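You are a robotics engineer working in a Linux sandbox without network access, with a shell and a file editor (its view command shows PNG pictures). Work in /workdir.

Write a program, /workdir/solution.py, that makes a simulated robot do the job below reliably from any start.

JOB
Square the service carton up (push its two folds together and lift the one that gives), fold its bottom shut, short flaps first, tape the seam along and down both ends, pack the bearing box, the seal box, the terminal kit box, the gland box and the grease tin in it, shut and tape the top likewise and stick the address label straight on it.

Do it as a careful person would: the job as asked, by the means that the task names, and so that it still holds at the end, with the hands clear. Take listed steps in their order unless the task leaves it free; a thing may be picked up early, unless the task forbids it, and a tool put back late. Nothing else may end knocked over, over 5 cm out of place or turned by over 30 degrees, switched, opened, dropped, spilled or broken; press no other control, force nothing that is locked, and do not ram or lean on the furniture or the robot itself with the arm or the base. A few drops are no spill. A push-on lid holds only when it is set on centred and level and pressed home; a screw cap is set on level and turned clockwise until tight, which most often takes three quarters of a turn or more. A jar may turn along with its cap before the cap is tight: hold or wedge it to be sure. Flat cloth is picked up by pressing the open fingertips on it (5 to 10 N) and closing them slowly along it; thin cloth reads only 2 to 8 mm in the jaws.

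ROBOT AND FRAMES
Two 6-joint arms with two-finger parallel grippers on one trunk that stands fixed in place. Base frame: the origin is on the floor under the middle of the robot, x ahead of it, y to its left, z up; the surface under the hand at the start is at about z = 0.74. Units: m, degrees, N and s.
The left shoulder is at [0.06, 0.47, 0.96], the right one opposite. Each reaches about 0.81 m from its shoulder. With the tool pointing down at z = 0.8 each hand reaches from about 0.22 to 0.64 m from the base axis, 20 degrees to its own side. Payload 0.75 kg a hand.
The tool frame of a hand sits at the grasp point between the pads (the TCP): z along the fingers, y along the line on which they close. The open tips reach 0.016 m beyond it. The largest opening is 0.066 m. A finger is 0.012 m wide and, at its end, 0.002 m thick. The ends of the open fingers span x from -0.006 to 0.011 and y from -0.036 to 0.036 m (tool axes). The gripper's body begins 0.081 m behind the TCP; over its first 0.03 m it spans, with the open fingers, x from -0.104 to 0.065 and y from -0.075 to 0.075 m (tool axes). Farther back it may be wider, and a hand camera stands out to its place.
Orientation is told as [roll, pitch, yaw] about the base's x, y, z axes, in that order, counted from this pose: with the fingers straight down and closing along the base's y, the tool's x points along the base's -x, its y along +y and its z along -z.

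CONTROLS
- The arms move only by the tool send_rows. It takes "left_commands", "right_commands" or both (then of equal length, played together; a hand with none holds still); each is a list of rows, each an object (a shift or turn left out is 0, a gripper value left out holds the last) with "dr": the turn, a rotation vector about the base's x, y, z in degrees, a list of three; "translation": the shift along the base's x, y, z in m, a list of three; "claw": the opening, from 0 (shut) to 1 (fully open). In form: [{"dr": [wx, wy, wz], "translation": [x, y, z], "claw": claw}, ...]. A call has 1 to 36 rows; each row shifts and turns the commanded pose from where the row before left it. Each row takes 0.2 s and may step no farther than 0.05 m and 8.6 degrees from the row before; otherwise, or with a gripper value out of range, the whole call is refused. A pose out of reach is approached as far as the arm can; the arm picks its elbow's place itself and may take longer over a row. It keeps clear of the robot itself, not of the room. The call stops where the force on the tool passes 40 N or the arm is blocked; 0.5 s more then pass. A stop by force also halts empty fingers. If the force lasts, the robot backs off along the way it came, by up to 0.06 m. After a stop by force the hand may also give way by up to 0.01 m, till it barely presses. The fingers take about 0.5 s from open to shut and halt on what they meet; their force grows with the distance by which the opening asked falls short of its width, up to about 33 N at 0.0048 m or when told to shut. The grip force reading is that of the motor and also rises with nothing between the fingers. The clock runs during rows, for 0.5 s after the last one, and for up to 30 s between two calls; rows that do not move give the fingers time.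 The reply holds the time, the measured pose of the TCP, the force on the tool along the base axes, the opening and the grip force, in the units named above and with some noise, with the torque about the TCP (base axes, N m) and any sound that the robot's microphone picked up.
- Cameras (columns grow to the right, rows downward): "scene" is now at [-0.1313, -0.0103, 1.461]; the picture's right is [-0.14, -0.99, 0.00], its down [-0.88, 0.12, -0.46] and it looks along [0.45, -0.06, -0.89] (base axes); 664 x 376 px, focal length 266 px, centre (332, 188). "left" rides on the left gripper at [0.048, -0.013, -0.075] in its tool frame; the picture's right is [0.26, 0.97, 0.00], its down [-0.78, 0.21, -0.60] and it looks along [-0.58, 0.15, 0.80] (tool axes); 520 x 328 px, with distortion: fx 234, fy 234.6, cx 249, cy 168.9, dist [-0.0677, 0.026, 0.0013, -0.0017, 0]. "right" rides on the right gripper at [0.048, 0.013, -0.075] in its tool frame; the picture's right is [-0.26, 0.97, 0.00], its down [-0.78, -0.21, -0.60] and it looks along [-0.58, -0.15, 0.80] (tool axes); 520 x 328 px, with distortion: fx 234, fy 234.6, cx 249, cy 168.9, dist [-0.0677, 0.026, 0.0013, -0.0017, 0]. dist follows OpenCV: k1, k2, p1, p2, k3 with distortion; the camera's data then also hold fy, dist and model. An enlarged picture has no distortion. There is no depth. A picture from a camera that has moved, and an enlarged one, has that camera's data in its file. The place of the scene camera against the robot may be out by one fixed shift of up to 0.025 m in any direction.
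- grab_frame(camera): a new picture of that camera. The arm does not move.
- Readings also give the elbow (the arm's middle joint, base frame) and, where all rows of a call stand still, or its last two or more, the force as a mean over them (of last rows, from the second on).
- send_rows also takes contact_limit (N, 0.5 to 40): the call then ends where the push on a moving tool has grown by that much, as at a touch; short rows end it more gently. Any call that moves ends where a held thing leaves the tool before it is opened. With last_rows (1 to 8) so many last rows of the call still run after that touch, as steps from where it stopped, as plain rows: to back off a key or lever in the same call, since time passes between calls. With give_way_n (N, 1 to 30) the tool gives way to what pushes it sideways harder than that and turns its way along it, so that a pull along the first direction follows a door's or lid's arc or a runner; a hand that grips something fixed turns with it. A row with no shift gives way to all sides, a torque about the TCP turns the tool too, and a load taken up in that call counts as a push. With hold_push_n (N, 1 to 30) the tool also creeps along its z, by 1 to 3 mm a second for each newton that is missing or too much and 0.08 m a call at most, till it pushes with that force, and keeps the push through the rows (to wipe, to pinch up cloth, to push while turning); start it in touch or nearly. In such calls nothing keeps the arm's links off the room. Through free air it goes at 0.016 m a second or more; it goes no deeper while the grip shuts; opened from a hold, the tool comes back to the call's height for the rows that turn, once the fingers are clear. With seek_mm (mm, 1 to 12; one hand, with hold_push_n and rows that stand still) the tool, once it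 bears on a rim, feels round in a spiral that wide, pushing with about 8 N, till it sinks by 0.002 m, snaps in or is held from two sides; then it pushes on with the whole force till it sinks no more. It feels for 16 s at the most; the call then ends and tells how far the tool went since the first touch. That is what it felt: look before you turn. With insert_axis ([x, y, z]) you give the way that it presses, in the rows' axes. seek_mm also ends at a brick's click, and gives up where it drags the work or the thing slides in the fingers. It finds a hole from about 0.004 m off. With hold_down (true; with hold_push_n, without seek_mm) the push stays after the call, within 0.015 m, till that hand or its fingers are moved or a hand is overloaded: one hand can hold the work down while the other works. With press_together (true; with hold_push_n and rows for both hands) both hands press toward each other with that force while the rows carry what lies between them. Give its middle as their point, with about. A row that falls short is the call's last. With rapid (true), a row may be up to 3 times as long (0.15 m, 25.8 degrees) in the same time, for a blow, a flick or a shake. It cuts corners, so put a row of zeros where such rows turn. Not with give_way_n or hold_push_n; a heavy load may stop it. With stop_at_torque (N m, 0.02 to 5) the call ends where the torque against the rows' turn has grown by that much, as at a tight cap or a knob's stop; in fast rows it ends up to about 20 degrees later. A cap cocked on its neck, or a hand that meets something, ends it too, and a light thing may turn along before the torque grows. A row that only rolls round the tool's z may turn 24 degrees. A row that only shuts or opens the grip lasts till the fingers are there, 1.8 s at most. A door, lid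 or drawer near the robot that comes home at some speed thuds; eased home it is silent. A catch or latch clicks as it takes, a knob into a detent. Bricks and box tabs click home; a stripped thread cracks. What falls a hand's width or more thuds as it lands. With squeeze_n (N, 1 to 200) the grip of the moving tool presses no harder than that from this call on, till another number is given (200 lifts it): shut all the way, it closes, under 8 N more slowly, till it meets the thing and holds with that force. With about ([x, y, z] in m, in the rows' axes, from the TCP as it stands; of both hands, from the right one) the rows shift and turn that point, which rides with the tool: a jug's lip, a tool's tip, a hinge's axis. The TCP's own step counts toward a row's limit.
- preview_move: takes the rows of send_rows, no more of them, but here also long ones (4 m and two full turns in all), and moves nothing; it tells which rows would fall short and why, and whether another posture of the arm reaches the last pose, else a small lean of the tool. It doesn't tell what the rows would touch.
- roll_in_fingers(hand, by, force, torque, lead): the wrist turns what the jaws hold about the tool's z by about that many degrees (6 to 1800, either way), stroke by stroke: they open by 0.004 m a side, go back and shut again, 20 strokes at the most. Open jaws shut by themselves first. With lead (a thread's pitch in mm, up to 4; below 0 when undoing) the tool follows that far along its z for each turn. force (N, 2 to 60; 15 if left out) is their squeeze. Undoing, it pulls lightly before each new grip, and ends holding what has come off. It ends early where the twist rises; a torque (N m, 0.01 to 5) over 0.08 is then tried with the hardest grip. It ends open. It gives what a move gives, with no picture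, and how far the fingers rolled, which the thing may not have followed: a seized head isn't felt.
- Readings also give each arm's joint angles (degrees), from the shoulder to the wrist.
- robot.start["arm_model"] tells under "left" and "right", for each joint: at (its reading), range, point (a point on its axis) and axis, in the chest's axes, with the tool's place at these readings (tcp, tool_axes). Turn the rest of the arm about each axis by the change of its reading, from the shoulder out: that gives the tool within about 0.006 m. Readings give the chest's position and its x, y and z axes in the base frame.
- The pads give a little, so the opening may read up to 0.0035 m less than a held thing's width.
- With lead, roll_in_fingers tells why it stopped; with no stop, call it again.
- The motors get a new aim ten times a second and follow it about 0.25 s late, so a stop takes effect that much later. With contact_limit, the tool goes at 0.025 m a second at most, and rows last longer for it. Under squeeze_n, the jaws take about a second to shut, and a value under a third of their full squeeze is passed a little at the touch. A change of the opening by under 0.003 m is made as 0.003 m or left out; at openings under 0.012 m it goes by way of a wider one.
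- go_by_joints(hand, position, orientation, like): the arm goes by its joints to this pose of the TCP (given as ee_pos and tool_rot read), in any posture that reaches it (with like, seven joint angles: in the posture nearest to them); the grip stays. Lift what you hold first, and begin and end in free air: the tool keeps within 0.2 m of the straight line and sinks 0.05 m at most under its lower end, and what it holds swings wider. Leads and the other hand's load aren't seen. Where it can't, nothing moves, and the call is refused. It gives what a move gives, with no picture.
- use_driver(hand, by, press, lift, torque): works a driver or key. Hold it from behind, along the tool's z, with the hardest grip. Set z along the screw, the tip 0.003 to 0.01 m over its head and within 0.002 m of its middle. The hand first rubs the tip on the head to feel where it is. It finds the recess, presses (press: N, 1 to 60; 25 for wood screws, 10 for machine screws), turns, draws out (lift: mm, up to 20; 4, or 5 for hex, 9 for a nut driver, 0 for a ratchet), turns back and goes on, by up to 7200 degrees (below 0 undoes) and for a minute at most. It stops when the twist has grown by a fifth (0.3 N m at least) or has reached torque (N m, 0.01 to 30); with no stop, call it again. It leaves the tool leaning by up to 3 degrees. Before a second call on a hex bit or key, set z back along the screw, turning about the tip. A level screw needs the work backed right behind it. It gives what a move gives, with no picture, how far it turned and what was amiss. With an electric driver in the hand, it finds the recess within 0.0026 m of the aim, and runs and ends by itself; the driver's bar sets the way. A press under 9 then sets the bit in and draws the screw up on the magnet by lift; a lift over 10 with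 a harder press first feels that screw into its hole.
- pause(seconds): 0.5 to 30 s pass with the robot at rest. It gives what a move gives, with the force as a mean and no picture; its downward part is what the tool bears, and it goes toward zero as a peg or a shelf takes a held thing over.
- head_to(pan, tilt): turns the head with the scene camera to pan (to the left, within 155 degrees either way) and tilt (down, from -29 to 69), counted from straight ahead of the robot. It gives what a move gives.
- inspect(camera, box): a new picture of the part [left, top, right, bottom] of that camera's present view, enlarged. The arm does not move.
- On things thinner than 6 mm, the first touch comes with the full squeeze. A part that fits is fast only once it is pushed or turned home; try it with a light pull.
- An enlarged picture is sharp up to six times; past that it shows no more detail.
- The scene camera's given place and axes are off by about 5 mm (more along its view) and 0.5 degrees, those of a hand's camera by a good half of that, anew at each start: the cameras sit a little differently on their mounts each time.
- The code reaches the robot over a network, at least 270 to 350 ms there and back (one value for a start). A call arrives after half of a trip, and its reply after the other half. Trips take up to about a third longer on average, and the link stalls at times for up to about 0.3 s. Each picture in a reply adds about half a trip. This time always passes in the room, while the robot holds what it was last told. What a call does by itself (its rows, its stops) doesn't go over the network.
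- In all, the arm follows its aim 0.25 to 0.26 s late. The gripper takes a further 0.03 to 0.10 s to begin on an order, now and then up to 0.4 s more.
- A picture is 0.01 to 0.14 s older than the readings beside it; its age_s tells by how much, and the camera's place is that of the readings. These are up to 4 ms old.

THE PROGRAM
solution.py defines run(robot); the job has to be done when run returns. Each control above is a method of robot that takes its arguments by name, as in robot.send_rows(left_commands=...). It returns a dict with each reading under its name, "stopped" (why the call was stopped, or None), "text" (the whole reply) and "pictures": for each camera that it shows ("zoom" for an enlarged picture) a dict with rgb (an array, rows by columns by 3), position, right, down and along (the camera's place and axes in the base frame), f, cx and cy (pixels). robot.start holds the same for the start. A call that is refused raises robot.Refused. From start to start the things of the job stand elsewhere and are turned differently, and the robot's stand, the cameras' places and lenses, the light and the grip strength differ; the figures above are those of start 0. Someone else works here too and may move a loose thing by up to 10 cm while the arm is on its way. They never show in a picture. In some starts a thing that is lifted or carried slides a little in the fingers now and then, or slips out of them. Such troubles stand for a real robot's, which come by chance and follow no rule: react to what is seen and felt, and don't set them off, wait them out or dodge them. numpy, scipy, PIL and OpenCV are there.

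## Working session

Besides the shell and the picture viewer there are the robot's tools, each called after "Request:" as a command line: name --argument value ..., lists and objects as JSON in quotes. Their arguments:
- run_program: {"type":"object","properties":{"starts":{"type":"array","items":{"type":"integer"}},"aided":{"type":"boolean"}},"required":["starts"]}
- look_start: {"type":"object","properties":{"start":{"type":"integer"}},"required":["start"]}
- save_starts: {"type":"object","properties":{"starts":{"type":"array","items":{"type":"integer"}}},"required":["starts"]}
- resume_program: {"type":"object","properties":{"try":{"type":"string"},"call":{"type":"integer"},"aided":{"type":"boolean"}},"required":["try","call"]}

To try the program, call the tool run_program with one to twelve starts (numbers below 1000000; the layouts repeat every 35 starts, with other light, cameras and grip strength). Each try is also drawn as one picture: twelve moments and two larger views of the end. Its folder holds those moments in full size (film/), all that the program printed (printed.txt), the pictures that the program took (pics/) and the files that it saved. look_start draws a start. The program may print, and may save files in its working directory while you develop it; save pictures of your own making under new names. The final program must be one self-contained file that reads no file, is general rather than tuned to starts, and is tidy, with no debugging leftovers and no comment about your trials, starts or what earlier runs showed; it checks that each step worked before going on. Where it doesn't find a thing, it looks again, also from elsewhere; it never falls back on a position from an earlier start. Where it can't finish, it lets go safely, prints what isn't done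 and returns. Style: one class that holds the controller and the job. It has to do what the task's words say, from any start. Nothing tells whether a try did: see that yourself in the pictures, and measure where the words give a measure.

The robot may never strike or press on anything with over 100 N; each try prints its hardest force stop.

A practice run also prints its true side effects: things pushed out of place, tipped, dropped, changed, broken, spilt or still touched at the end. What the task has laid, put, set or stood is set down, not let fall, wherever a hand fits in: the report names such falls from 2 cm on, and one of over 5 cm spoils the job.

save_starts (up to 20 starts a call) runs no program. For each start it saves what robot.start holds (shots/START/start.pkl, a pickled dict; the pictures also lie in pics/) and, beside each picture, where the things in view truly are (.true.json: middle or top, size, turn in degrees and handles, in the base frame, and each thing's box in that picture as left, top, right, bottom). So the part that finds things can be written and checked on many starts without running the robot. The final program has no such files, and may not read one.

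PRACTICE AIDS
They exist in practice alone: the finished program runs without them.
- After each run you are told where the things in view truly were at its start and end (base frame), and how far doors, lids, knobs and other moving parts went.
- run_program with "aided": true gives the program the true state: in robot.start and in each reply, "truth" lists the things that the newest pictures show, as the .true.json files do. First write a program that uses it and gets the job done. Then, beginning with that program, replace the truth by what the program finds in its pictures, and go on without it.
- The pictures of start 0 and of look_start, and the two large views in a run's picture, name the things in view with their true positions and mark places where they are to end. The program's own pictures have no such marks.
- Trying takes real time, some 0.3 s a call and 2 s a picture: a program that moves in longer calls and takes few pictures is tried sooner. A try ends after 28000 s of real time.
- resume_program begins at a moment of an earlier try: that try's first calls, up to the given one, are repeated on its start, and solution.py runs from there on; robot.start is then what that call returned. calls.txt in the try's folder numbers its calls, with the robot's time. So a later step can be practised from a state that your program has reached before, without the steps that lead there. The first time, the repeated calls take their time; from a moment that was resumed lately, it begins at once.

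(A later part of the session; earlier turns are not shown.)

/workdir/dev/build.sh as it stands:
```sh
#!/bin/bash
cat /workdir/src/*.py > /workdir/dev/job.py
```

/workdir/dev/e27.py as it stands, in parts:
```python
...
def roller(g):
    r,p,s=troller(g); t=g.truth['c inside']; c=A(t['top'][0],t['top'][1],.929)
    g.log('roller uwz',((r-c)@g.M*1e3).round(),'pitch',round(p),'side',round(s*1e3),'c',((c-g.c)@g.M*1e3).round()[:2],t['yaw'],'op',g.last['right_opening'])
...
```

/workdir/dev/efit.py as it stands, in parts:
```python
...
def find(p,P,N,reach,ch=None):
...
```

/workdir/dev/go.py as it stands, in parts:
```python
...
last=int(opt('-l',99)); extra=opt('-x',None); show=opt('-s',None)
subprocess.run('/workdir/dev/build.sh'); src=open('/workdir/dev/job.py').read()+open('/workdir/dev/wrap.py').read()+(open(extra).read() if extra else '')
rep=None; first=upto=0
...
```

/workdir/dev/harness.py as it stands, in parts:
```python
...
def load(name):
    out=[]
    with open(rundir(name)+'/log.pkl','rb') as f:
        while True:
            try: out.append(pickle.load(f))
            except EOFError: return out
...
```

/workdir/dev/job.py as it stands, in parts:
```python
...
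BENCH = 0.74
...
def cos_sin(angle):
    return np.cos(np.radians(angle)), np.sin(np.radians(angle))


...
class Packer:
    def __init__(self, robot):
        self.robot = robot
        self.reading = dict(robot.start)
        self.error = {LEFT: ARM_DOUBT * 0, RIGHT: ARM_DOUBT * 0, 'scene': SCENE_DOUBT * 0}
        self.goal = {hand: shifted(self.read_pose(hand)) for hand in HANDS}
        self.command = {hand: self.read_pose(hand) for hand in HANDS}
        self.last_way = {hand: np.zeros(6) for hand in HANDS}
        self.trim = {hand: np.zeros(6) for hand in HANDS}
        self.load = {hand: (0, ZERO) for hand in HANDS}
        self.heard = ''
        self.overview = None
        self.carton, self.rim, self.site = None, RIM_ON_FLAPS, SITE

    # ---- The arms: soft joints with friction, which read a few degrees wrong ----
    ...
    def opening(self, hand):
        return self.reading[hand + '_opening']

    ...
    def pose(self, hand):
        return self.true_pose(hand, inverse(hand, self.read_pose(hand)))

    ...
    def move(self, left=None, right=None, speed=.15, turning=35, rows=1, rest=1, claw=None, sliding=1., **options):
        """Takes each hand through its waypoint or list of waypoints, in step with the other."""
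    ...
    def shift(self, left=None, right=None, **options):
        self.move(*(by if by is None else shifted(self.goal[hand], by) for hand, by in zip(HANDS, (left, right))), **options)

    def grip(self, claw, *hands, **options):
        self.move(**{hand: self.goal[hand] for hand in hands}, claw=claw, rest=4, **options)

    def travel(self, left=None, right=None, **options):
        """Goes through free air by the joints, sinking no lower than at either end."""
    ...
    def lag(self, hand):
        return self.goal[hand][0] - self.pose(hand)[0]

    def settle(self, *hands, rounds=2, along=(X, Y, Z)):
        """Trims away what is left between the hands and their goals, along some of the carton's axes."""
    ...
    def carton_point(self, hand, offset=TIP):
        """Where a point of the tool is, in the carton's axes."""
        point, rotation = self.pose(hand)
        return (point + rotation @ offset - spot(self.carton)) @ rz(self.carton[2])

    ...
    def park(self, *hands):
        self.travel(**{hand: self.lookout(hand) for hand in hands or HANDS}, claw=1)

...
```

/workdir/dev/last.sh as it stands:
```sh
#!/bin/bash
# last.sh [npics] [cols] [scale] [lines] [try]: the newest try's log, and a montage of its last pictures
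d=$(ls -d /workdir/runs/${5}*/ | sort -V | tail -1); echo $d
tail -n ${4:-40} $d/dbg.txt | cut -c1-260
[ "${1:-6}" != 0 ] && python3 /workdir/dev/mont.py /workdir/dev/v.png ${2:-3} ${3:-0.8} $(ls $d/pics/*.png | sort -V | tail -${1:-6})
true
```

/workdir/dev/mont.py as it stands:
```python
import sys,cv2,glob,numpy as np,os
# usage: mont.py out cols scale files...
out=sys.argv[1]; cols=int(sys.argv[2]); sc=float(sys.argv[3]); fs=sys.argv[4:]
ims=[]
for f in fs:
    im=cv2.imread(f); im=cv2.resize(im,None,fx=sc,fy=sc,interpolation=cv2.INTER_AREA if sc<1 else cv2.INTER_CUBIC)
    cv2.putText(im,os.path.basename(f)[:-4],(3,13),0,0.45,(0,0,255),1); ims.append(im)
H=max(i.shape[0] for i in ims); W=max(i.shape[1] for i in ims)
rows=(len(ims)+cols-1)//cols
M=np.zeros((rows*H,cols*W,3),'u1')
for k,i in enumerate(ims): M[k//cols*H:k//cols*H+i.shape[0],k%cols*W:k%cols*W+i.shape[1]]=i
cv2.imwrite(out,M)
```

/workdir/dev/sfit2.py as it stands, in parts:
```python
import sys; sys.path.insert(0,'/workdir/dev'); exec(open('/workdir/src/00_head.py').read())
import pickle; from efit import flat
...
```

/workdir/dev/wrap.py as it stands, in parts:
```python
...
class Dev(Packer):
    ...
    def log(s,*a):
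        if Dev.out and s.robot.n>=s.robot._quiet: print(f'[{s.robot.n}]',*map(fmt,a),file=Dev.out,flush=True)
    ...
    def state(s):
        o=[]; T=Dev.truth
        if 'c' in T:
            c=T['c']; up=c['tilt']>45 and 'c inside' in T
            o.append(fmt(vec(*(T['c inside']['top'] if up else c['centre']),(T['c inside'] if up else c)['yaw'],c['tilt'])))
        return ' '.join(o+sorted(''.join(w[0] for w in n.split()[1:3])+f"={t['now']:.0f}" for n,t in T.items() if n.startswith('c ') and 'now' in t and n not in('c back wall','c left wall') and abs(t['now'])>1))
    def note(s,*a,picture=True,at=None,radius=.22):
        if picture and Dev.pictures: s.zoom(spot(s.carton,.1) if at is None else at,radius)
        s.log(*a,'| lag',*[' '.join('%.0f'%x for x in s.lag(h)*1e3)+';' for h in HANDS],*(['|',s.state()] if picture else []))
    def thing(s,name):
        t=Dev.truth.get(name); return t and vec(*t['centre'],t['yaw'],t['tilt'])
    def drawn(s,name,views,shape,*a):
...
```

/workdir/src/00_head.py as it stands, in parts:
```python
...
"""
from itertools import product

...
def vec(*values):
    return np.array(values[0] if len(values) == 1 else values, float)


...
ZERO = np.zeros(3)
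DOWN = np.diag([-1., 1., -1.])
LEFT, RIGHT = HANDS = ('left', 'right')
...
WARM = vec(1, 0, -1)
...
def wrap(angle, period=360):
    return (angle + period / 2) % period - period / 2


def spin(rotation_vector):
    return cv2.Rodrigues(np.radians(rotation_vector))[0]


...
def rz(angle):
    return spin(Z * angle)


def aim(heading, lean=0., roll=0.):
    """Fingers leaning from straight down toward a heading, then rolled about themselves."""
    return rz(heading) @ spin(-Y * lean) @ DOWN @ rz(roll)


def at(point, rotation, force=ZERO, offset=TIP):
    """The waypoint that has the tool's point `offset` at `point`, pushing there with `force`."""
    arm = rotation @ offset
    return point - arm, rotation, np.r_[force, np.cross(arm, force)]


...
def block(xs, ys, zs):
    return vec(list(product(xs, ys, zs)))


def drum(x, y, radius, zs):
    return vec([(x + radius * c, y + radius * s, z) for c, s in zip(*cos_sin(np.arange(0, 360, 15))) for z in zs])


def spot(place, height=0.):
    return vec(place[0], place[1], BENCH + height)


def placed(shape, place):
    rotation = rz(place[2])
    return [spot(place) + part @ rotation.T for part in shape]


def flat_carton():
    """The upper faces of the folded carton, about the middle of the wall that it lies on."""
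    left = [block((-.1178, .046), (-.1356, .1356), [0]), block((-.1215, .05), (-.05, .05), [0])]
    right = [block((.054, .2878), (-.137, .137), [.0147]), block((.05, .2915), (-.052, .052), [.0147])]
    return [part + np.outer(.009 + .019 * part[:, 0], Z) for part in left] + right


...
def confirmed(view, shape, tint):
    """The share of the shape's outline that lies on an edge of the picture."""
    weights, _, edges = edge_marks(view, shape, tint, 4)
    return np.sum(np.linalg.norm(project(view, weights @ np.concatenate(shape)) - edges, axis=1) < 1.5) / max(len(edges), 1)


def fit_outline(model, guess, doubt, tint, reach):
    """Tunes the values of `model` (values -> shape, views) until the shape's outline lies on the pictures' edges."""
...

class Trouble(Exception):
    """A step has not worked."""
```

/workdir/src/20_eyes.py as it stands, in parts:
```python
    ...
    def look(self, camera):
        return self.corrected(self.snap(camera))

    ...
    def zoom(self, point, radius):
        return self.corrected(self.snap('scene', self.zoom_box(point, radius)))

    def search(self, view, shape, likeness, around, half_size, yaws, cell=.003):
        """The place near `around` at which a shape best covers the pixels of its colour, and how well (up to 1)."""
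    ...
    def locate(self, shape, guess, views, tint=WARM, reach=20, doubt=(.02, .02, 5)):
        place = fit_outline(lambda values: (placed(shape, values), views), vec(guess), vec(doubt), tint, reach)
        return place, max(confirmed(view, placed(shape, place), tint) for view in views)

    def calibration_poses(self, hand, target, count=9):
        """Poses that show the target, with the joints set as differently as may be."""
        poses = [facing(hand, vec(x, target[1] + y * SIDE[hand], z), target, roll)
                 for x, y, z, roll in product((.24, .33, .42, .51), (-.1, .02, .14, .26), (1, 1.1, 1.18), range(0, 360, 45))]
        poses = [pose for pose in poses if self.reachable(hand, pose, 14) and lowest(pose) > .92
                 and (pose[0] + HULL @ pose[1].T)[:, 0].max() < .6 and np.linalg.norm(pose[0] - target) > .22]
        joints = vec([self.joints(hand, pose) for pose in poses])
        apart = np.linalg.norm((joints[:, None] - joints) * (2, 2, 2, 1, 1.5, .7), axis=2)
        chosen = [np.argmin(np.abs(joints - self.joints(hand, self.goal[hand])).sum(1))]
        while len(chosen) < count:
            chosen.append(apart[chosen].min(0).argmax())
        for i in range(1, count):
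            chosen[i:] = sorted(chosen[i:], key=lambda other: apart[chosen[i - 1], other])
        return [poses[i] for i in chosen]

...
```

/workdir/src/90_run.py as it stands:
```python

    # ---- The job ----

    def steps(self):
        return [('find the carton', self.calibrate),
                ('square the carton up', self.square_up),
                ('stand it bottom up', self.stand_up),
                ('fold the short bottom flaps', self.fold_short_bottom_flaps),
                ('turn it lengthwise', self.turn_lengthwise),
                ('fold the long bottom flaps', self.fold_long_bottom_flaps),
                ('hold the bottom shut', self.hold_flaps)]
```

```bash
cd /workdir && python3 - <<'EOF'
s=open('src/00_head.py').read()
s=s.replace("""    right = [block((.054, .2878), (-.137, .137), [.0147]), block((.05, .2915), (-.052, .052), [.0147])]
    return [part + np.outer(.009 + .019 * part[:, 0], Z) for part in left] + right""","""    right = [block((.054, .2878), (-.137, .137), [.0117]), block((.05, .2915), (-.052, .052), [.0117])]
    return [part + np.outer(.006 + .019 * part[:, 0], Z) for part in left] + right""")
s=s.replace('''class Trouble(Exception):''','''def hued(hue, spread, saturation):
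    def likeness(colours):
        hues, saturations, _ = cv2.split(cv2.cvtColor(colours.astype('f4'), cv2.COLOR_RGB2HSV))
        return (np.abs(wrap(hues - hue)) < spread) * np.clip((saturations - saturation) * 8, 0, 1)
    return likeness


# `outline` is told from the bench by `tint`; `patch` is the part that has the thing's own colour.
Thing = namedtuple('Thing', 'name outline tint patch likeness yaws')

# The tape gun as it lies, about its roller: x from the handle to the roller, y toward the roll.
HANDLE = block((-.294, -.165), (.022, .0425), (.016, .043))
GUN = Thing('tape gun', [drum(-.105, .06, .054, (.005, .054)), HANDLE], WARM,
            [drum(-.105, .06, .037, [.055]), HANDLE], hued(0, 13, .3), range(-60, 61, 4))
ROLLER, GUN_GRIP, GUN_HEEL = vec(0, 0, .029), vec(-.185, .032, .028), vec(.008, -.007, 0)
ROLLER_RADIUS = .012


def gun_rotation(yaw, pitch, roll=90):
    return rz(yaw) @ spin(Y * pitch) @ spin(X * roll)


class Trouble(Exception):''')
s=s.replace("from itertools import product","from collections import namedtuple\nfrom itertools import product")
s=s.replace("        self.overview = None\n","        self.overview = None\n        self.gun_place, self.gun_in_hand = None, None\n")
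open('src/00_head.py','w').write(s)
s=open('src/20_eyes.py').read()
s=s.replace('''    def calibration_poses(''','''    def find(self, thing):
        """A thing's place, from the scene camera; None if it is not seen."""
        place, match = self.search(self.look('scene'), thing.patch, thing.likeness, vec(.47, 0), (.33, .7), thing.yaws)
        view = self.zoom(placed([np.concatenate(thing.outline)], place)[0].mean(0), .17)
        place, share = self.locate(thing.outline, place, [view], thing.tint)
        self.drawn(thing.name, [view], placed(thing.outline, place), place, match, share)  #dev
        return place if match > .3 and share > .4 else None

    def reach_over(self, hand, thing, waypoint):
        """Brings a hand to `waypoint(place)` over a thing and gives its place, as seen from there."""
        for _ in range(5):
            place = self.find(thing)
            if place is not None:
                self.travel(**{hand: waypoint(place)}, rest=3)
                view = self.look(hand)
                seen, share = self.locate(thing.outline, place, [view], thing.tint, doubt=(.008, .008, 4))
                self.drawn(thing.name, [view], placed(thing.outline, seen), seen, share)  #dev
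                if share > .45:
                    return seen
            self.park(hand)
        raise Trouble(f'the {thing.name} is not found')

    def calibration_poses(''')
open('src/20_eyes.py','w').write(s)
open('src/40_tape.py','w').write('''
    # ---- The tape gun ----

    def with_gun(self, point, rotation, force=ZERO, part=ROLLER):
        """The right hand's waypoint that has a part of the gun at `point`."""
        origin, axes = self.gun_in_hand
        return at(point, rotation @ axes.T, force, origin + axes @ part)

    def gun_raised(self, share, lift=0.):
        """The gun on its way from lying to upright. Its heel stays on the bench, or it would droop in the fingers."""
        heel = placed([GUN_HEEL], self.gun_place)[0] + Z * lift
        return self.with_gun(heel, gun_rotation(self.gun_place[2] - 20 * share, 45 * share, 90 * share), part=GUN_HEEL)

    def take_gun(self):
        def over(place, height=.07):
            return at(placed([GUN_GRIP], place)[0] + Z * height, aim(place[2]), offset=ZERO)

        self.gun_place = self.reach_over(RIGHT, GUN, over)
        self.move(right=over(self.gun_place, .04), claw=.6)
        self.settle(RIGHT)
        self.move(right=over(self.gun_place, 0), speed=.05)
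        self.settle(RIGHT)
        self.grip(0, RIGHT)
        self.note('gun gripped', self.opening(RIGHT), at=spot(self.gun_place))  #dev
        self.gun_in_hand = -DOWN @ GUN_GRIP, DOWN
        self.load[RIGHT] = 2, ZERO
        self.move(right=[self.gun_raised(share) for share in np.linspace(.1, 1, 10)], turning=25)
        self.load[RIGHT] = 4, vec(-.06, .02, 0)
        self.move(right=self.gun_raised(1, .05), speed=.08)
        self.move(right=self.with_gun(spot(self.gun_place, .1) - X * .08, gun_rotation(self.site[2], 90)), turning=25, rest=3)
        self.measure_gun()

    def measure_gun(self):
        """Sees how the gun sits in the fingers."""
        point, rotation = self.pose(RIGHT)
        views = [self.zoom(point - Z * .04, .16), self.look(RIGHT)]

        def model(values):
            axes = DOWN @ spin(values[3:])
            self.gun_in_hand = DOWN @ values[:3] - axes @ GUN_GRIP, axes
            return [point + (self.gun_in_hand[0] + part @ axes.T) @ rotation.T for part in GUN.outline], views

        values = fit_outline(model, np.zeros(6), vec(.004, .001, .004, 4, 6, 2), WARM, 20)
        shape, _ = model(values)
        self.drawn('tape gun', views, shape, values, [confirmed(view, shape, WARM) for view in views])  #dev

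    def put_gun_back(self):
        self.move(right=[self.gun_raised(1, .12), self.gun_raised(1, .02)], turning=25)
        self.load[RIGHT] = 2, ZERO
        self.move(right=[self.gun_raised(share, .012 * share) for share in np.linspace(1, 0, 11)], turning=25)
        self.load[RIGHT] = 0, ZERO
        self.grip(.6, RIGHT)
        self.shift(right=Z * .1)
        self.park(RIGHT)
''')
s=open('src/90_run.py').read()
s=s.replace("self.hold_flaps)]","self.hold_flaps),\n                ('take the tape gun', self.take_gun)]")
open('src/90_run.py','w').write(s)
s=open('dev/wrap.py').read()
s=s.replace("t=Dev.truth.get(name); return t and vec(*t['centre'],t['yaw'],t['tilt'])","""t=Dev.truth.get(name) or Dev.truth.get('red '+name); return t and vec(*t['centre'],t['yaw'],t['tilt'])""")
open('dev/wrap.py','w').write(s)
EOF
cat > dev/x1.py <<'EOF'
def take_gun(self):
    for h in HANDS: self.error[h][4,2]-=.003
    self.error['scene'][0,2]-=.003
    self.goal[LEFT]=(self.goal[LEFT][0]-Z*.003,)+self.goal[LEFT][1:]
    Packer.take_gun(self); self.log(Dev.truth['red tape gun'])
Dev.take_gun=take_gun
EOF
python3 dev/go.py 065 7 -x dev/x1.py
```

```text
(228, 'end of log')
resume 065_start21 228
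```

Request:
resume_program --try "065_start21" --call 228 --aided true

```text
start 21: the program ran to its end; ended at 468 s after 15 calls; force stops 0; side effects: sp carton back bottom is still touched; sp carton front bottom is still touched; sp gun is still touched; picture: runs/067_start21/film.png
truly, at the start (base frame, m): service carton middle [0.44, 0.035, 0.742], turned -90.0 degrees; bearing box middle [0.418, 0.226, 0.757], turned -71.0 degrees; service carton inside top [0.395, 0.035, 0.828], turned -90.0 degrees; seal box middle [0.474, 0.336, 0.752], turned 170.0 degrees; terminal kit box middle [0.316, 0.41, 0.758], turned 76.0 degrees; gland box middle [0.322, 0.205, 0.756], turned 61.0 degrees; grease tin middle [0.32, -0.32, 0.758], turned -90.0 degrees; address label middle [0.59, 0.28, 0.815], turned -90.0 degrees; service carton front bottom flap middle [0.346, 0.035, 0.742], turned to 0.0 degrees (shut 90.0, open 0.0); service carton left bottom flap middle [0.35, 0.07, 0.749], turned to 0.0 degrees (shut 90.0, open 0.0); service carton back bottom flap middle [0.346, -0.135, 0.752], turned to 0.0 degrees (shut 90.0, open 0.0); service carton left wall middle [0.44, 0.07, 0.749], turned to 2.0 degrees (shut 90.0, open 0.0); service carton back wall middle [0.44, -0.135, 0.752], turned to 178.0 degrees (shut 90.0, open 0.0); label feeder middle [0.616, 0.28, 0.777], turned -90.0 degrees; service carton left top flap middle [0.53, 0.07, 0.749], turned to 0.0 degrees (shut 90.0, open 0.0); service carton front top flap middle [0.534, 0.035, 0.742], turned to 0.0 degrees (shut 90.0, open 0.0)
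truly, at the end (base frame, m): service carton middle [0.351, -0.138, 0.876], turned -26.0 degrees; bearing box middle [0.418, 0.226, 0.757], turned -71.0 degrees; service carton inside top [0.388, -0.06, 0.921], turned -26.0 degrees; seal box middle [0.474, 0.336, 0.752], turned 170.0 degrees; terminal kit box middle [0.316, 0.41, 0.758], turned 76.0 degrees; gland box middle [0.321, 0.208, 0.756], turned 62.0 degrees; grease tin middle [0.32, -0.32, 0.758], turned -90.0 degrees; address label middle [0.59, 0.28, 0.815], turned -90.0 degrees; service carton left bottom flap middle [0.319, -0.029, 0.922], turned to 91.5 degrees (shut 90.0, open 0.0); service carton front bottom flap middle [0.369, -0.099, 0.926], turned to 90.3 degrees (shut 90.0, open 0.0); service carton back bottom flap middle [0.413, -0.023, 0.926], turned to 90.3 degrees (shut 90.0, open 0.0); red tape gun middle [0.579, -0.435, 0.98], turned 97.0 degrees; service carton left wall middle [0.281, -0.009, 0.876], turned to 87.8 degrees (shut 90.0, open 0.0); service carton right bottom flap middle [0.463, -0.094, 0.921], turned to 91.6 degrees (shut 90.0, open 0.0); service carton left top flap middle [0.281, -0.008, 0.786], turned to 0.0 degrees (shut 90.0, open 0.0); service carton right wall middle [0.501, -0.114, 0.876], turned to 87.8 degrees (shut 90.0, open 0.0)
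truly, parts that move: service carton front bottom flap turns from 90 (shut) to 0 (open) degrees: 0 at the start, 0 to 90.3 on the way, 90.3 at the end; service carton left bottom flap turns from 90 (shut) to 0 (open) degrees: 0 at the start, 0 to 91.5 on the way, 91.5 at the end; service carton back bottom flap turns from 90 (shut) to 0 (open) degrees: 0 at the start, 0 to 90.3 on the way, 90.3 at the end; service carton left wall turns from 90 (shut) to 0 (open) degrees: 2 at the start, 2 to 87.8 on the way, 87.8 at the end; service carton back wall turns from 90 (shut) to 0 (open) degrees: 178 at the start, 178 to 178 on the way, 178 at the end; service carton left top flap turns from 90 (shut) to 0 (open) degrees: 0 at the start, 0 to 0 on the way, 0 at the end; service carton front top flap turns from 90 (shut) to 0 (open) degrees: 0 at the start, 0 to 8.1 on the way, 8.1 at the end; service carton right bottom flap turns from 90 (shut) to 0 (open) degrees: 91.6 at the start, 91.6 to 91.6 on the way, 91.6 at the end
```

```bash
cd /workdir && dev/last.sh 0 3 1 10; d=$(ls -d runs/*/ | sort -V | tail -1); python3 dev/mont.py dev/v.png 2 0.9 $d/fit_*.png
```

```text
/workdir/runs/067_start21/
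[228] STEP 7 take the tape gun t 438.6
[230] tape gun [612m -411m 10.1] 659m 990m | [464m -386m 769m 10 0]
[232] tape gun [613m -411m 10.1] 768m | [464m -386m 769m 10 0]
[238] gun gripped 22m | lag 5 1 -1; -0 -1 0; | [388m -60m 921m -26 90] bb=90 fb=90 ft=8 lb=92 rb=92 rw=88
[243] tape gun [1m 0m -0m 3.6 -2.4 449m] [378m 299m] | [579m -435m 980m 99 91]
[243] name:red tape gun centre:[579m -435m 980m] size:[307m 125m 58m] yaw:99 tilt:91 foot_top_z:[826m 1134m] handles:[564m -429m 1074m]
[243] END t 466.4
```

View /workdir/dev/v.png

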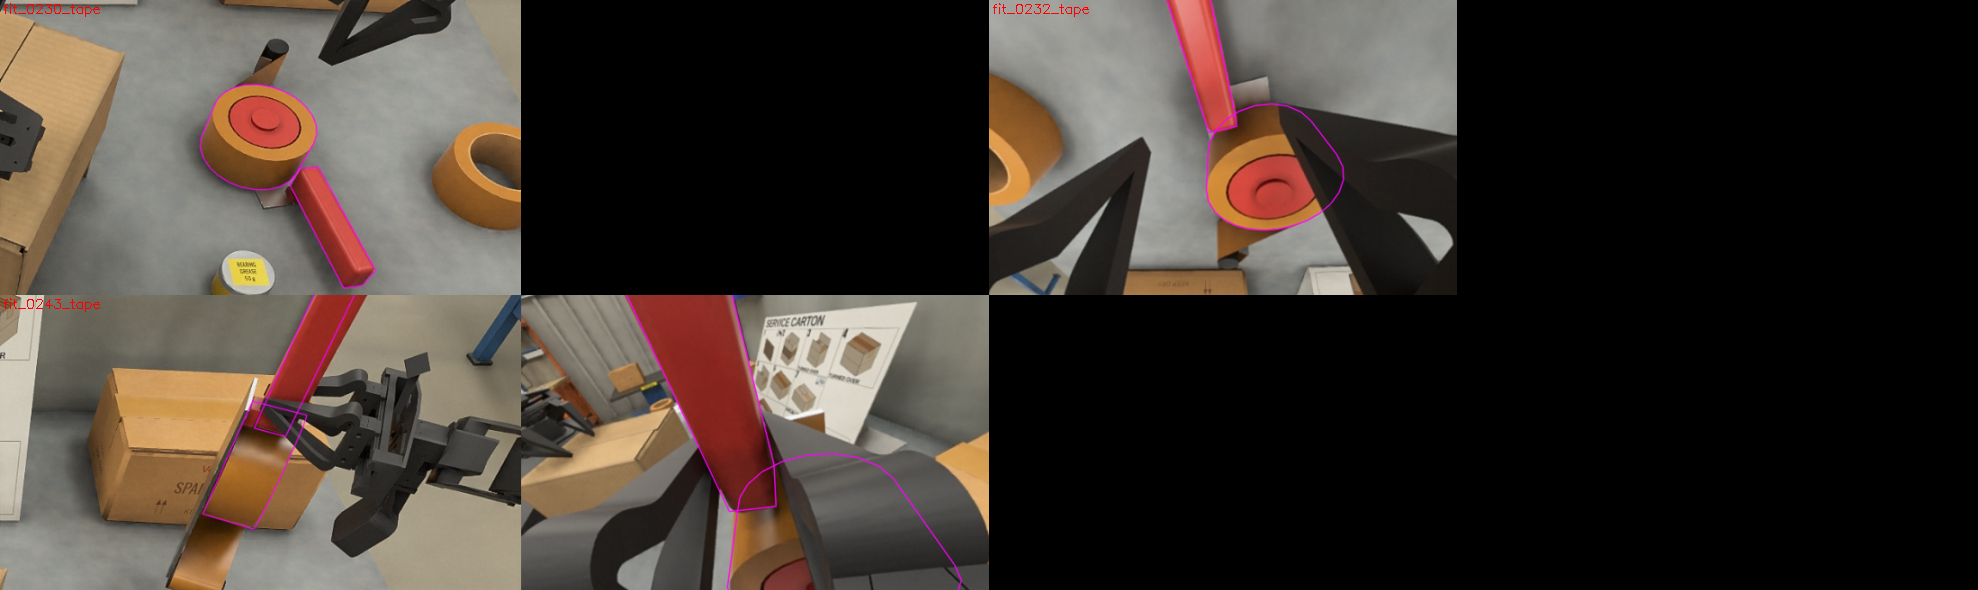

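```bash
cd /workdir
cat >> dev/wrap.py <<'EOF'
def rollernote(s,*a,picture=True):
    "roller in carton axes: by the program, by the truth"
    turn=rz(s.carton[2]); p,R=s.pose(RIGHT); o,A=s.gun_in_hand; G=R@A; mine=(p+R@(o+A@ROLLER)-spot(s.carton,s.rim))@turn
    if picture: s.zoom(p+R@(o+A@ROLLER),.1)
    t=Dev.truth.get('red tape gun'); g=turn.T@G; out=['mine',mine,'pitch %.0f side %.1f tilt %.1f'%(np.degrees(np.arctan2(-g[2,0],g[0,0])),np.degrees(g[1,0]),np.degrees(g[2,2]))]
    if picture and t:
        C=vec(t['centre']); d=(vec(t['handles'][0])-C)@turn; pitch=np.degrees(np.arctan2(d[2],-d[0]))+10.3; c=Dev.truth['c inside']
        r=(C+gun_rotation(s.carton[2],pitch)@vec(.142,-.051,0)-vec(*c['top'][:2],BENCH+s.rim))@turn-Y*d[1]*1.5
        out+=['true',r,'pitch %.0f'%pitch,s.state()]
    s.log(*a,*out,'lag',s.lag(RIGHT)@turn,'F',vec(s.reading['right_ft_force'])@turn)
Dev.roller=rollernote
EOF
cat > dev/x1.py <<'EOF'
def take_gun(self):
    for h in HANDS: self.error[h][4,2]-=.003
    self.error['scene'][0,2]-=.003
    self.goal[LEFT]=(self.goal[LEFT][0]-Z*.003,)+self.goal[LEFT][1:]
    Packer.take_gun(self)
Dev.take_gun=take_gun
def tape(self):
    turn=rz(self.carton[2]); side=self.carton_point(LEFT)[1]
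    def P(u,z,pitch,force=ZERO,w=0.):
        return self.with_gun(spot(self.carton,self.rim+.002)+turn@vec(u,w+side,z),gun_rotation(self.carton[2],pitch),turn@force)
    self.move(right=[P(.17,.03,100,w=-.15),P(.17,0,100),P(.155,-.055,105)]); self.settle(RIGHT); self.roller('before')
    self.move(right=P(.136,-.055,105),speed=.03); self.roller('touch')
    self.move(right=P(.136,-.055,105,-X*4),rows=3,sliding=0); self.roller('press')
    for z in (-.04,-.025,-.01,0):
        self.move(right=P(.136,z,105,-X*4),speed=.03); self.roller('up',z)
    for a in (30,60,90):
        c,s=cos_sin(a); self.move(right=P(.124+.012*c,.012*s,105-a/6,-4*vec(c,0,s)),rows=3); self.roller('round',a)
    for u in (.1,.07,.04):
        self.move(right=P(u,.012,90,-Z*4),speed=.03); self.roller('top',u)
    self.look(LEFT)
old=Dev.steps
Dev.steps=lambda s: old(s)+[('tape',lambda: tape(s))]
EOF
python3 dev/go.py 067 7 -x dev/x1.py
```

```text
(243, 'end of log')
resume 067_start21 243
```

Request:
resume_program --try "067_start21" --call 243 --aided true

```text
start 21: the program ran to its end; ended at 505 s after 29 calls; force stops 0; side effects: sp carton back bottom is still touched; sp carton front bottom is still touched; sp gun is still touched; picture: runs/068_start21/film.png
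truly, at the start (base frame, m): service carton middle [0.44, 0.035, 0.742], turned -90.0 degrees; bearing box middle [0.418, 0.226, 0.757], turned -71.0 degrees; service carton inside top [0.395, 0.035, 0.828], turned -90.0 degrees; seal box middle [0.474, 0.336, 0.752], turned 170.0 degrees; terminal kit box middle [0.316, 0.41, 0.758], turned 76.0 degrees; gland box middle [0.322, 0.205, 0.756], turned 61.0 degrees; grease tin middle [0.32, -0.32, 0.758], turned -90.0 degrees; address label middle [0.59, 0.28, 0.815], turned -90.0 degrees; service carton front bottom flap middle [0.346, 0.035, 0.742], turned to 0.0 degrees (shut 90.0, open 0.0); service carton left bottom flap middle [0.35, 0.07, 0.749], turned to 0.0 degrees (shut 90.0, open 0.0); service carton back bottom flap middle [0.346, -0.135, 0.752], turned to 0.0 degrees (shut 90.0, open 0.0); service carton left wall middle [0.44, 0.07, 0.749], turned to 2.0 degrees (shut 90.0, open 0.0); service carton back wall middle [0.44, -0.135, 0.752], turned to 178.0 degrees (shut 90.0, open 0.0); label feeder middle [0.616, 0.28, 0.777], turned -90.0 degrees; service carton left top flap middle [0.53, 0.07, 0.749], turned to 0.0 degrees (shut 90.0, open 0.0); service carton front top flap middle [0.534, 0.035, 0.742], turned to 0.0 degrees (shut 90.0, open 0.0)
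truly, at the end (base frame, m): service carton middle [0.351, -0.138, 0.876], turned -25.0 degrees; bearing box middle [0.418, 0.226, 0.757], turned -71.0 degrees; service carton inside top [0.388, -0.06, 0.921], turned -25.0 degrees; seal box middle [0.474, 0.336, 0.752], turned 170.0 degrees; terminal kit box middle [0.316, 0.41, 0.758], turned 76.0 degrees; gland box middle [0.321, 0.208, 0.756], turned 62.0 degrees; grease tin middle [0.32, -0.32, 0.758], turned -90.0 degrees; address label middle [0.59, 0.28, 0.815], turned -90.0 degrees; service carton left bottom flap middle [0.319, -0.029, 0.922], turned to 91.5 degrees (shut 90.0, open 0.0); service carton front bottom flap middle [0.369, -0.099, 0.926], turned to 90.3 degrees (shut 90.0, open 0.0); service carton back bottom flap middle [0.413, -0.023, 0.926], turned to 90.3 degrees (shut 90.0, open 0.0); red tape gun middle [0.51, -0.127, 1.069], turned -20.0 degrees; service carton left wall middle [0.281, -0.009, 0.876], turned to 87.8 degrees (shut 90.0, open 0.0); service carton back wall middle [0.431, 0.016, 0.876], turned to 92.2 degrees (shut 90.0, open 0.0); service carton right bottom flap middle [0.463, -0.094, 0.922], turned to 91.6 degrees (shut 90.0, open 0.0); service carton left top flap middle [0.281, -0.009, 0.786], turned to 0.0 degrees (shut 90.0, open 0.0)
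truly, parts that move: service carton front bottom flap turns from 90 (shut) to 0 (open) degrees: 0 at the start, 0 to 90.3 on the way, 90.3 at the end; service carton left bottom flap turns from 90 (shut) to 0 (open) degrees: 0 at the start, 0 to 91.5 on the way, 91.5 at the end; service carton back bottom flap turns from 90 (shut) to 0 (open) degrees: 0 at the start, 0 to 90.3 on the way, 90.3 at the end; service carton left wall turns from 90 (shut) to 0 (open) degrees: 2 at the start, 2 to 87.8 on the way, 87.8 at the end; service carton back wall turns from 90 (shut) to 0 (open) degrees: 178 at the start, 92.2 to 178 on the way, 92.2 at the end; service carton left top flap turns from 90 (shut) to 0 (open) degrees: 0 at the start, 0 to 0 on the way, 0 at the end; service carton front top flap turns from 90 (shut) to 0 (open) degrees: 0 at the start, 0 to 0 on the way, 0 at the end; service carton right bottom flap turns from 90 (shut) to 0 (open) degrees: 91.6 at the start, 91.6 to 91.6 on the way, 91.6 at the end
```

```bash
cd /workdir && dev/last.sh 12 4 0.7 30
```

```text
/workdir/runs/068_start21/
[243] tape gun [1m 0m -0m 3.6 -2.4 449m] [378m 299m] | [579m -435m 980m 99 91]
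[243] STEP 8 tape t 466.4
[247] before mine [155m -8m -54m] pitch 105 side 0.4 tilt -0.4 true [154m 15m -58m] pitch 105 [388m -60m 921m -25 90] bb=90 fb=90 ft=8 lb=92 rb=92 rw=88 lag [-0m 0m 1m] F [-2.9 -3.8 -1.6]
[249] touch mine [141m -12m -59m] pitch 105 side 0.1 tilt 0.0 true [139m 10m -63m] pitch 105 [388m -60m 921m -25 90] bb=90 fb=90 ft=8 lb=92 rb=92 rw=88 lag [-4m 4m 5m] F [12.4 8 -10.1]
[251] press mine [139m -10m -57m] pitch 104 side 0.1 tilt -0.1 true [140m 12m -64m] pitch 104 [388m -60m 921m -25 90] bb=90 fb=90 ft=8 lb=92 rb=92 rw=88 lag [-1m 2m 3m] F [-2.8 -5.3 -5.3]
[253] up -40m mine [138m -9m -45m] pitch 104 side -0.1 tilt 0.1 true [140m 12m -51m] pitch 103 [388m -60m 921m -25 90] bb=90 fb=90 ft=8 lb=92 rb=92 rw=88 lag [1m 0m 6m] F [5.3 2.2 -12.4]
[255] up -25m mine [138m -10m -30m] pitch 104 side -0.2 tilt 0.1 true [139m 11m -36m] pitch 103 [388m -60m 921m -25 90] bb=90 fb=90 ft=8 lb=92 rb=92 rw=88 lag [1m 0m 6m] F [6.2 1.4 -12.7]
[257] up -10m mine [138m -10m -15m] pitch 104 side -0.1 tilt 0.1 true [141m 12m -22m] pitch 103 [388m -60m 921m -25 90] bb=90 fb=90 ft=8 lb=92 rb=92 rw=88 lag [2m 1m 5m] F [6.1 2 -11.2]
[259] up 0 mine [138m -10m -3m] pitch 104 side -0.1 tilt 0.1 true [141m 12m -10m] pitch 103 [388m -60m 921m -25 90] bb=90 fb=90 ft=8 lb=92 rb=92 rw=88 lag [1m 1m 4m] F [5.3 700m -10.6]
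[261] round 30 mine [137m -12m -3m] pitch 99 side -0.8 tilt 0.8 true [141m 10m -10m] pitch 99 [388m -60m 921m -25 90] bb=90 fb=90 ft=8 lb=92 rb=92 rw=88 lag [-1m 0m 11m] F [15.7 9.4 -7.2]
[263] round 60 mine [136m -12m -3m] pitch 94 side -1.0 tilt 1.1 true [141m 10m -9m] pitch 93 [388m -60m 921m -25 90] bb=90 fb=90 ft=8 lb=92 rb=92 rw=88 lag [-4m 0m 14m] F [14.6 9.7 -6.7]
[265] round 90 mine [136m -17m -1m] pitch 89 side -1.7 tilt 1.6 true [140m 4m -8m] pitch 88 [388m -60m 921m -25 90] bb=90 fb=90 ft=8 lb=92 rb=92 rw=88 lag [-8m 3m 15m] F [14 9.4 -6.4]
[266] heard rip
[267] top 100m mine [132m -22m -3m] pitch 86 side -1.6 tilt 1.5 true [139m -4m -9m] pitch 85 [388m -60m 921m -25 90] bb=90 fb=90 ft=8 lb=92 rb=92 rw=88 lag [-20m 9m 15m] F [15.9 8.7 -6.1]
[269] top 70m mine [108m -22m -1m] pitch 85 side -1.6 tilt 1.4 true [140m -3m -10m] pitch 77 [388m -60m 921m -25 90] bb=90 fb=90 ft=8 lb=92 rb=92 rw=88 lag [-23m 9m 13m] F [15.5 8.3 -6.3]
[271] top 40m mine [87m -24m -2m] pitch 85 side -1.9 tilt 1.6 true [138m -5m -9m] pitch 70 [388m -60m 921m -25 90] bb=90 fb=90 ft=8 lb=92 rb=92 rw=88 lag [-29m 11m 14m] F [15.8 8.7 -7.4]
[272] END t 503.8
```

View /workdir/dev/v.png

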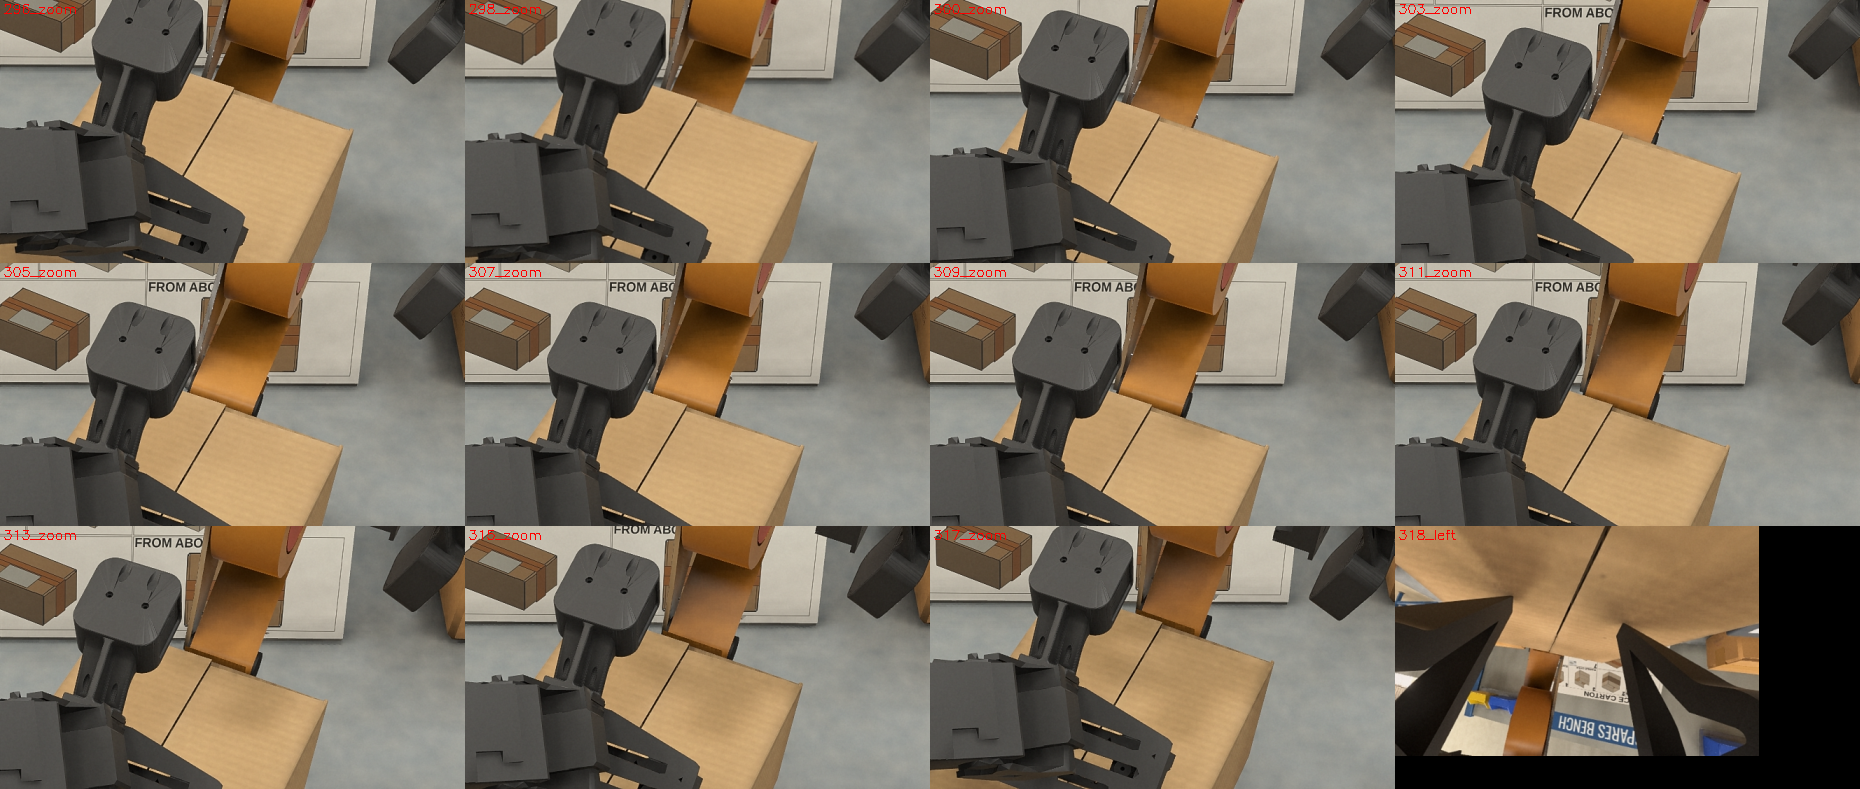

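```bash
cd /workdir && cat > dev/xh.py <<'EOF'
def take_gun(self):
    for h in HANDS: self.error[h][4,2]-=.003
    self.error['scene'][0,2]-=.003
    self.goal[LEFT]=(self.goal[LEFT][0]-Z*.003,)+self.goal[LEFT][1:]
    Packer.take_gun(self)
Dev.take_gun=take_gun
old=Dev.steps
Dev.steps=lambda s: old(s)+[('tape',lambda: tape(s))]
EOF
cat dev/xh.py - > dev/x1.py <<'EOF'
def tape(self):
    turn=rz(self.carton[2]); side=self.carton_point(LEFT)[1]
    def P(u,z,pitch,force=ZERO,w=0.):
        return self.with_gun(spot(self.carton,self.rim+.002)+turn@vec(u,w+side,z),gun_rotation(self.carton[2],pitch),turn@force)
    self.move(right=[P(.17,.03,100,w=-.15),P(.17,0,100),P(.15,-.06,125)]); self.settle(RIGHT); self.roller('before')
    self.move(right=P(.138,-.06,125),speed=.03)
    for z,f,p in ((-.06,4,125),(-.05,4,125),(-.04,6,125),(-.03,8,125),(-.02,10,125),(-.01,8,120),(0,8,115),(.006,6,115)):
        self.move(right=P(.138,z,p,-X*f),speed=.03,rows=3); self.settle(RIGHT,rounds=1,along=(Y,Z)); self.roller('up',z,f)
    self.move(right=P(.132,.012,115,-X*4),speed=.03,rows=3); self.settle(RIGHT,rounds=1,along=(Y,Z)); self.roller('corner')
    self.move(right=P(.122,.013,110,-X*1),speed=.03,rows=3); self.roller('over')
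    for u,f in ((.115,3),(.1,5),(.07,5),(.04,5)):
        self.move(right=P(u,.012,95,-Z*f),speed=.03,rows=3); self.roller('top',u)
    self.look(LEFT)
EOF
python3 dev/go.py 067 7 -x dev/x1.py
```

```text
(243, 'end of log')
resume 067_start21 243
```

Request:
resume_program --try "067_start21" --call 243 --aided true

```text
start 21: the program ran to its end; ended at 526 s after 43 calls; force stops 0; side effects: sp carton back bottom is still touched; sp carton front bottom is still touched; sp gun is still touched; picture: runs/069_start21/film.png
truly, at the start (base frame, m): service carton middle [0.44, 0.035, 0.742], turned -90.0 degrees; bearing box middle [0.418, 0.226, 0.757], turned -71.0 degrees; service carton inside top [0.395, 0.035, 0.828], turned -90.0 degrees; seal box middle [0.474, 0.336, 0.752], turned 170.0 degrees; terminal kit box middle [0.316, 0.41, 0.758], turned 76.0 degrees; gland box middle [0.322, 0.205, 0.756], turned 61.0 degrees; grease tin middle [0.32, -0.32, 0.758], turned -90.0 degrees; address label middle [0.59, 0.28, 0.815], turned -90.0 degrees; service carton front bottom flap middle [0.346, 0.035, 0.742], turned to 0.0 degrees (shut 90.0, open 0.0); service carton left bottom flap middle [0.35, 0.07, 0.749], turned to 0.0 degrees (shut 90.0, open 0.0); service carton back bottom flap middle [0.346, -0.135, 0.752], turned to 0.0 degrees (shut 90.0, open 0.0); service carton left wall middle [0.44, 0.07, 0.749], turned to 2.0 degrees (shut 90.0, open 0.0); service carton back wall middle [0.44, -0.135, 0.752], turned to 178.0 degrees (shut 90.0, open 0.0); label feeder middle [0.616, 0.28, 0.777], turned -90.0 degrees; service carton left top flap middle [0.53, 0.07, 0.749], turned to 0.0 degrees (shut 90.0, open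 0.0); service carton front top flap middle [0.534, 0.035, 0.742], turned to 0.0 degrees (shut 90.0, open 0.0)
truly, at the end (base frame, m): service carton middle [0.351, -0.138, 0.876], turned -25.0 degrees; bearing box middle [0.418, 0.226, 0.757], turned -71.0 degrees; service carton inside top [0.388, -0.06, 0.921], turned -25.0 degrees; seal box middle [0.474, 0.336, 0.752], turned 170.0 degrees; terminal kit box middle [0.316, 0.41, 0.758], turned 76.0 degrees; gland box middle [0.321, 0.208, 0.756], turned 62.0 degrees; grease tin middle [0.32, -0.32, 0.758], turned -90.0 degrees; address label middle [0.59, 0.28, 0.815], turned -90.0 degrees; service carton left bottom flap middle [0.32, -0.029, 0.922], turned to 91.5 degrees (shut 90.0, open 0.0); service carton front bottom flap middle [0.37, -0.1, 0.926], turned to 90.3 degrees (shut 90.0, open 0.0); service carton back bottom flap middle [0.413, -0.024, 0.926], turned to 90.3 degrees (shut 90.0, open 0.0); red tape gun middle [0.476, -0.115, 1.075], turned 145.0 degrees; service carton left wall middle [0.281, -0.009, 0.876], turned to 87.7 degrees (shut 90.0, open 0.0); service carton back wall middle [0.432, 0.016, 0.876], turned to 92.3 degrees (shut 90.0, open 0.0); service carton right bottom flap middle [0.463, -0.094, 0.921], turned to 91.6 degrees (shut 90.0, open 0.0); service carton left top flap middle [0.281, -0.009, 0.786], turned to 0.0 degrees (shut 90.0, open 0.0)
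truly, parts that move: service carton front bottom flap turns from 90 (shut) to 0 (open) degrees: 0 at the start, 0 to 90.3 on the way, 90.3 at the end; service carton left bottom flap turns from 90 (shut) to 0 (open) degrees: 0 at the start, 0 to 91.5 on the way, 91.5 at the end; service carton back bottom flap turns from 90 (shut) to 0 (open) degrees: 0 at the start, 0 to 90.3 on the way, 90.3 at the end; service carton left wall turns from 90 (shut) to 0 (open) degrees: 2 at the start, 2 to 87.8 on the way, 87.7 at the end; service carton back wall turns from 90 (shut) to 0 (open) degrees: 178 at the start, 92.2 to 178 on the way, 92.3 at the end; service carton left top flap turns from 90 (shut) to 0 (open) degrees: 0 at the start, 0 to 0 on the way, 0 at the end; service carton front top flap turns from 90 (shut) to 0 (open) degrees: 0 at the start, 0 to 0 on the way, 0 at the end; service carton right bottom flap turns from 90 (shut) to 0 (open) degrees: 91.6 at the start, 91.6 to 91.6 on the way, 91.6 at the end
```

```bash
cd /workdir && dev/last.sh 8 4 0.7 30 | sed 's/\[388m -60m.*rw=88//'
```

```text
/workdir/runs/069_start21/
[243] tape gun [1m 0m -0m 3.6 -2.4 449m] [378m 299m] | [579m -435m 980m 99 91]
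[243] STEP 8 tape t 466.4
[247] before mine [149m -8m -59m] pitch 125 side 0.2 tilt -0.3 true [150m 11m -56m] pitch 125  lag [1m -0m 1m] F [1.7 -763m -1.4]
[251] up -60m 4 mine [137m -9m -61m] pitch 125 side -0.0 tilt -0.3 true [140m 11m -60m] pitch 124  lag [2m -1m 2m] F [7.8 2.3 -10]
[254] up -50m 4 mine [136m -8m -49m] pitch 123 side 0.0 tilt -0.5 true [139m 13m -48m] pitch 123  lag [5m -1m -2m] F [17.2 9.7 -11.2]
[256] heard rip
[257] up -40m 6 mine [135m -8m -39m] pitch 123 side -0.2 tilt -0.3 true [140m 10m -39m] pitch 122  lag [7m -2m -3m] F [9.8 5.2 -8.1]
[258] heard rip
[260] up -30m 8 mine [131m -9m -28m] pitch 123 side -0.5 tilt -0.3 true [140m 11m -33m] pitch 121  lag [11m -2m -3m] F [17.5 11.4 -9.6]
[263] up -20m 10 mine [124m -9m -15m] pitch 124 side -0.8 tilt -0.4 true [140m 14m -27m] pitch 118  lag [16m -3m -5m] F [18.4 10.5 -8.9]
[264] heard rip
[266] up -10m 8 mine [122m -11m -1m] pitch 121 side -0.6 tilt -0.3 true [140m 11m -13m] pitch 115  lag [14m -0m -5m] F [1067m -1.8 -900m]
[269] up 0 8 mine [121m -13m 8m] pitch 116 side -0.4 tilt -0.3 true [140m 8m -3m] pitch 110  lag [15m 2m -4m] F [-806m -6.3 -2.2]
[270] heard rip
[272] up 6m 6 mine [116m -11m 15m] pitch 117 side -0.6 tilt -0.1 true [134m 10m 6m] pitch 111  lag [17m -1m -3m] F [14.8 11.1 -6.3]
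[275] corner mine [108m -13m 19m] pitch 118 side -1.0 tilt 0.3 true [108m 6m 20m] pitch 118  lag [17m -0m 0m] F [11.9 11.1 -7.4]
[277] over mine [113m -16m 17m] pitch 111 side -0.2 tilt 0.3 true [116m 1m 16m] pitch 111  lag [5m 7m 0m] F [12.6 10.1 -6.9]
[279] top 115m mine [107m -21m 13m] pitch 97 side -0.6 tilt 0.7 true [108m -5m 13m] pitch 96  lag [3m 10m 2m] F [5 5.5 -4.7]
[280] heard rip
[281] top 100m mine [95m -21m 13m] pitch 97 side -0.5 tilt 0.6 true [97m -6m 13m] pitch 96  lag [-0m 11m 3m] F [8.7 7.7 0]
[282] heard rip
[283] top 70m mine [66m -24m 13m] pitch 96 side -0.9 tilt 1.1 true [67m -7m 13m] pitch 96  lag [-0m 13m 3m] F [8.2 8 0]
[284] heard rip
[285] top 40m mine [36m -24m 13m] pitch 97 side -0.5 tilt 0.6 true [37m -8m 13m] pitch 96  lag [-1m 14m 3m] F [8.4 7.2 800m]
[286] END t 524.4
```

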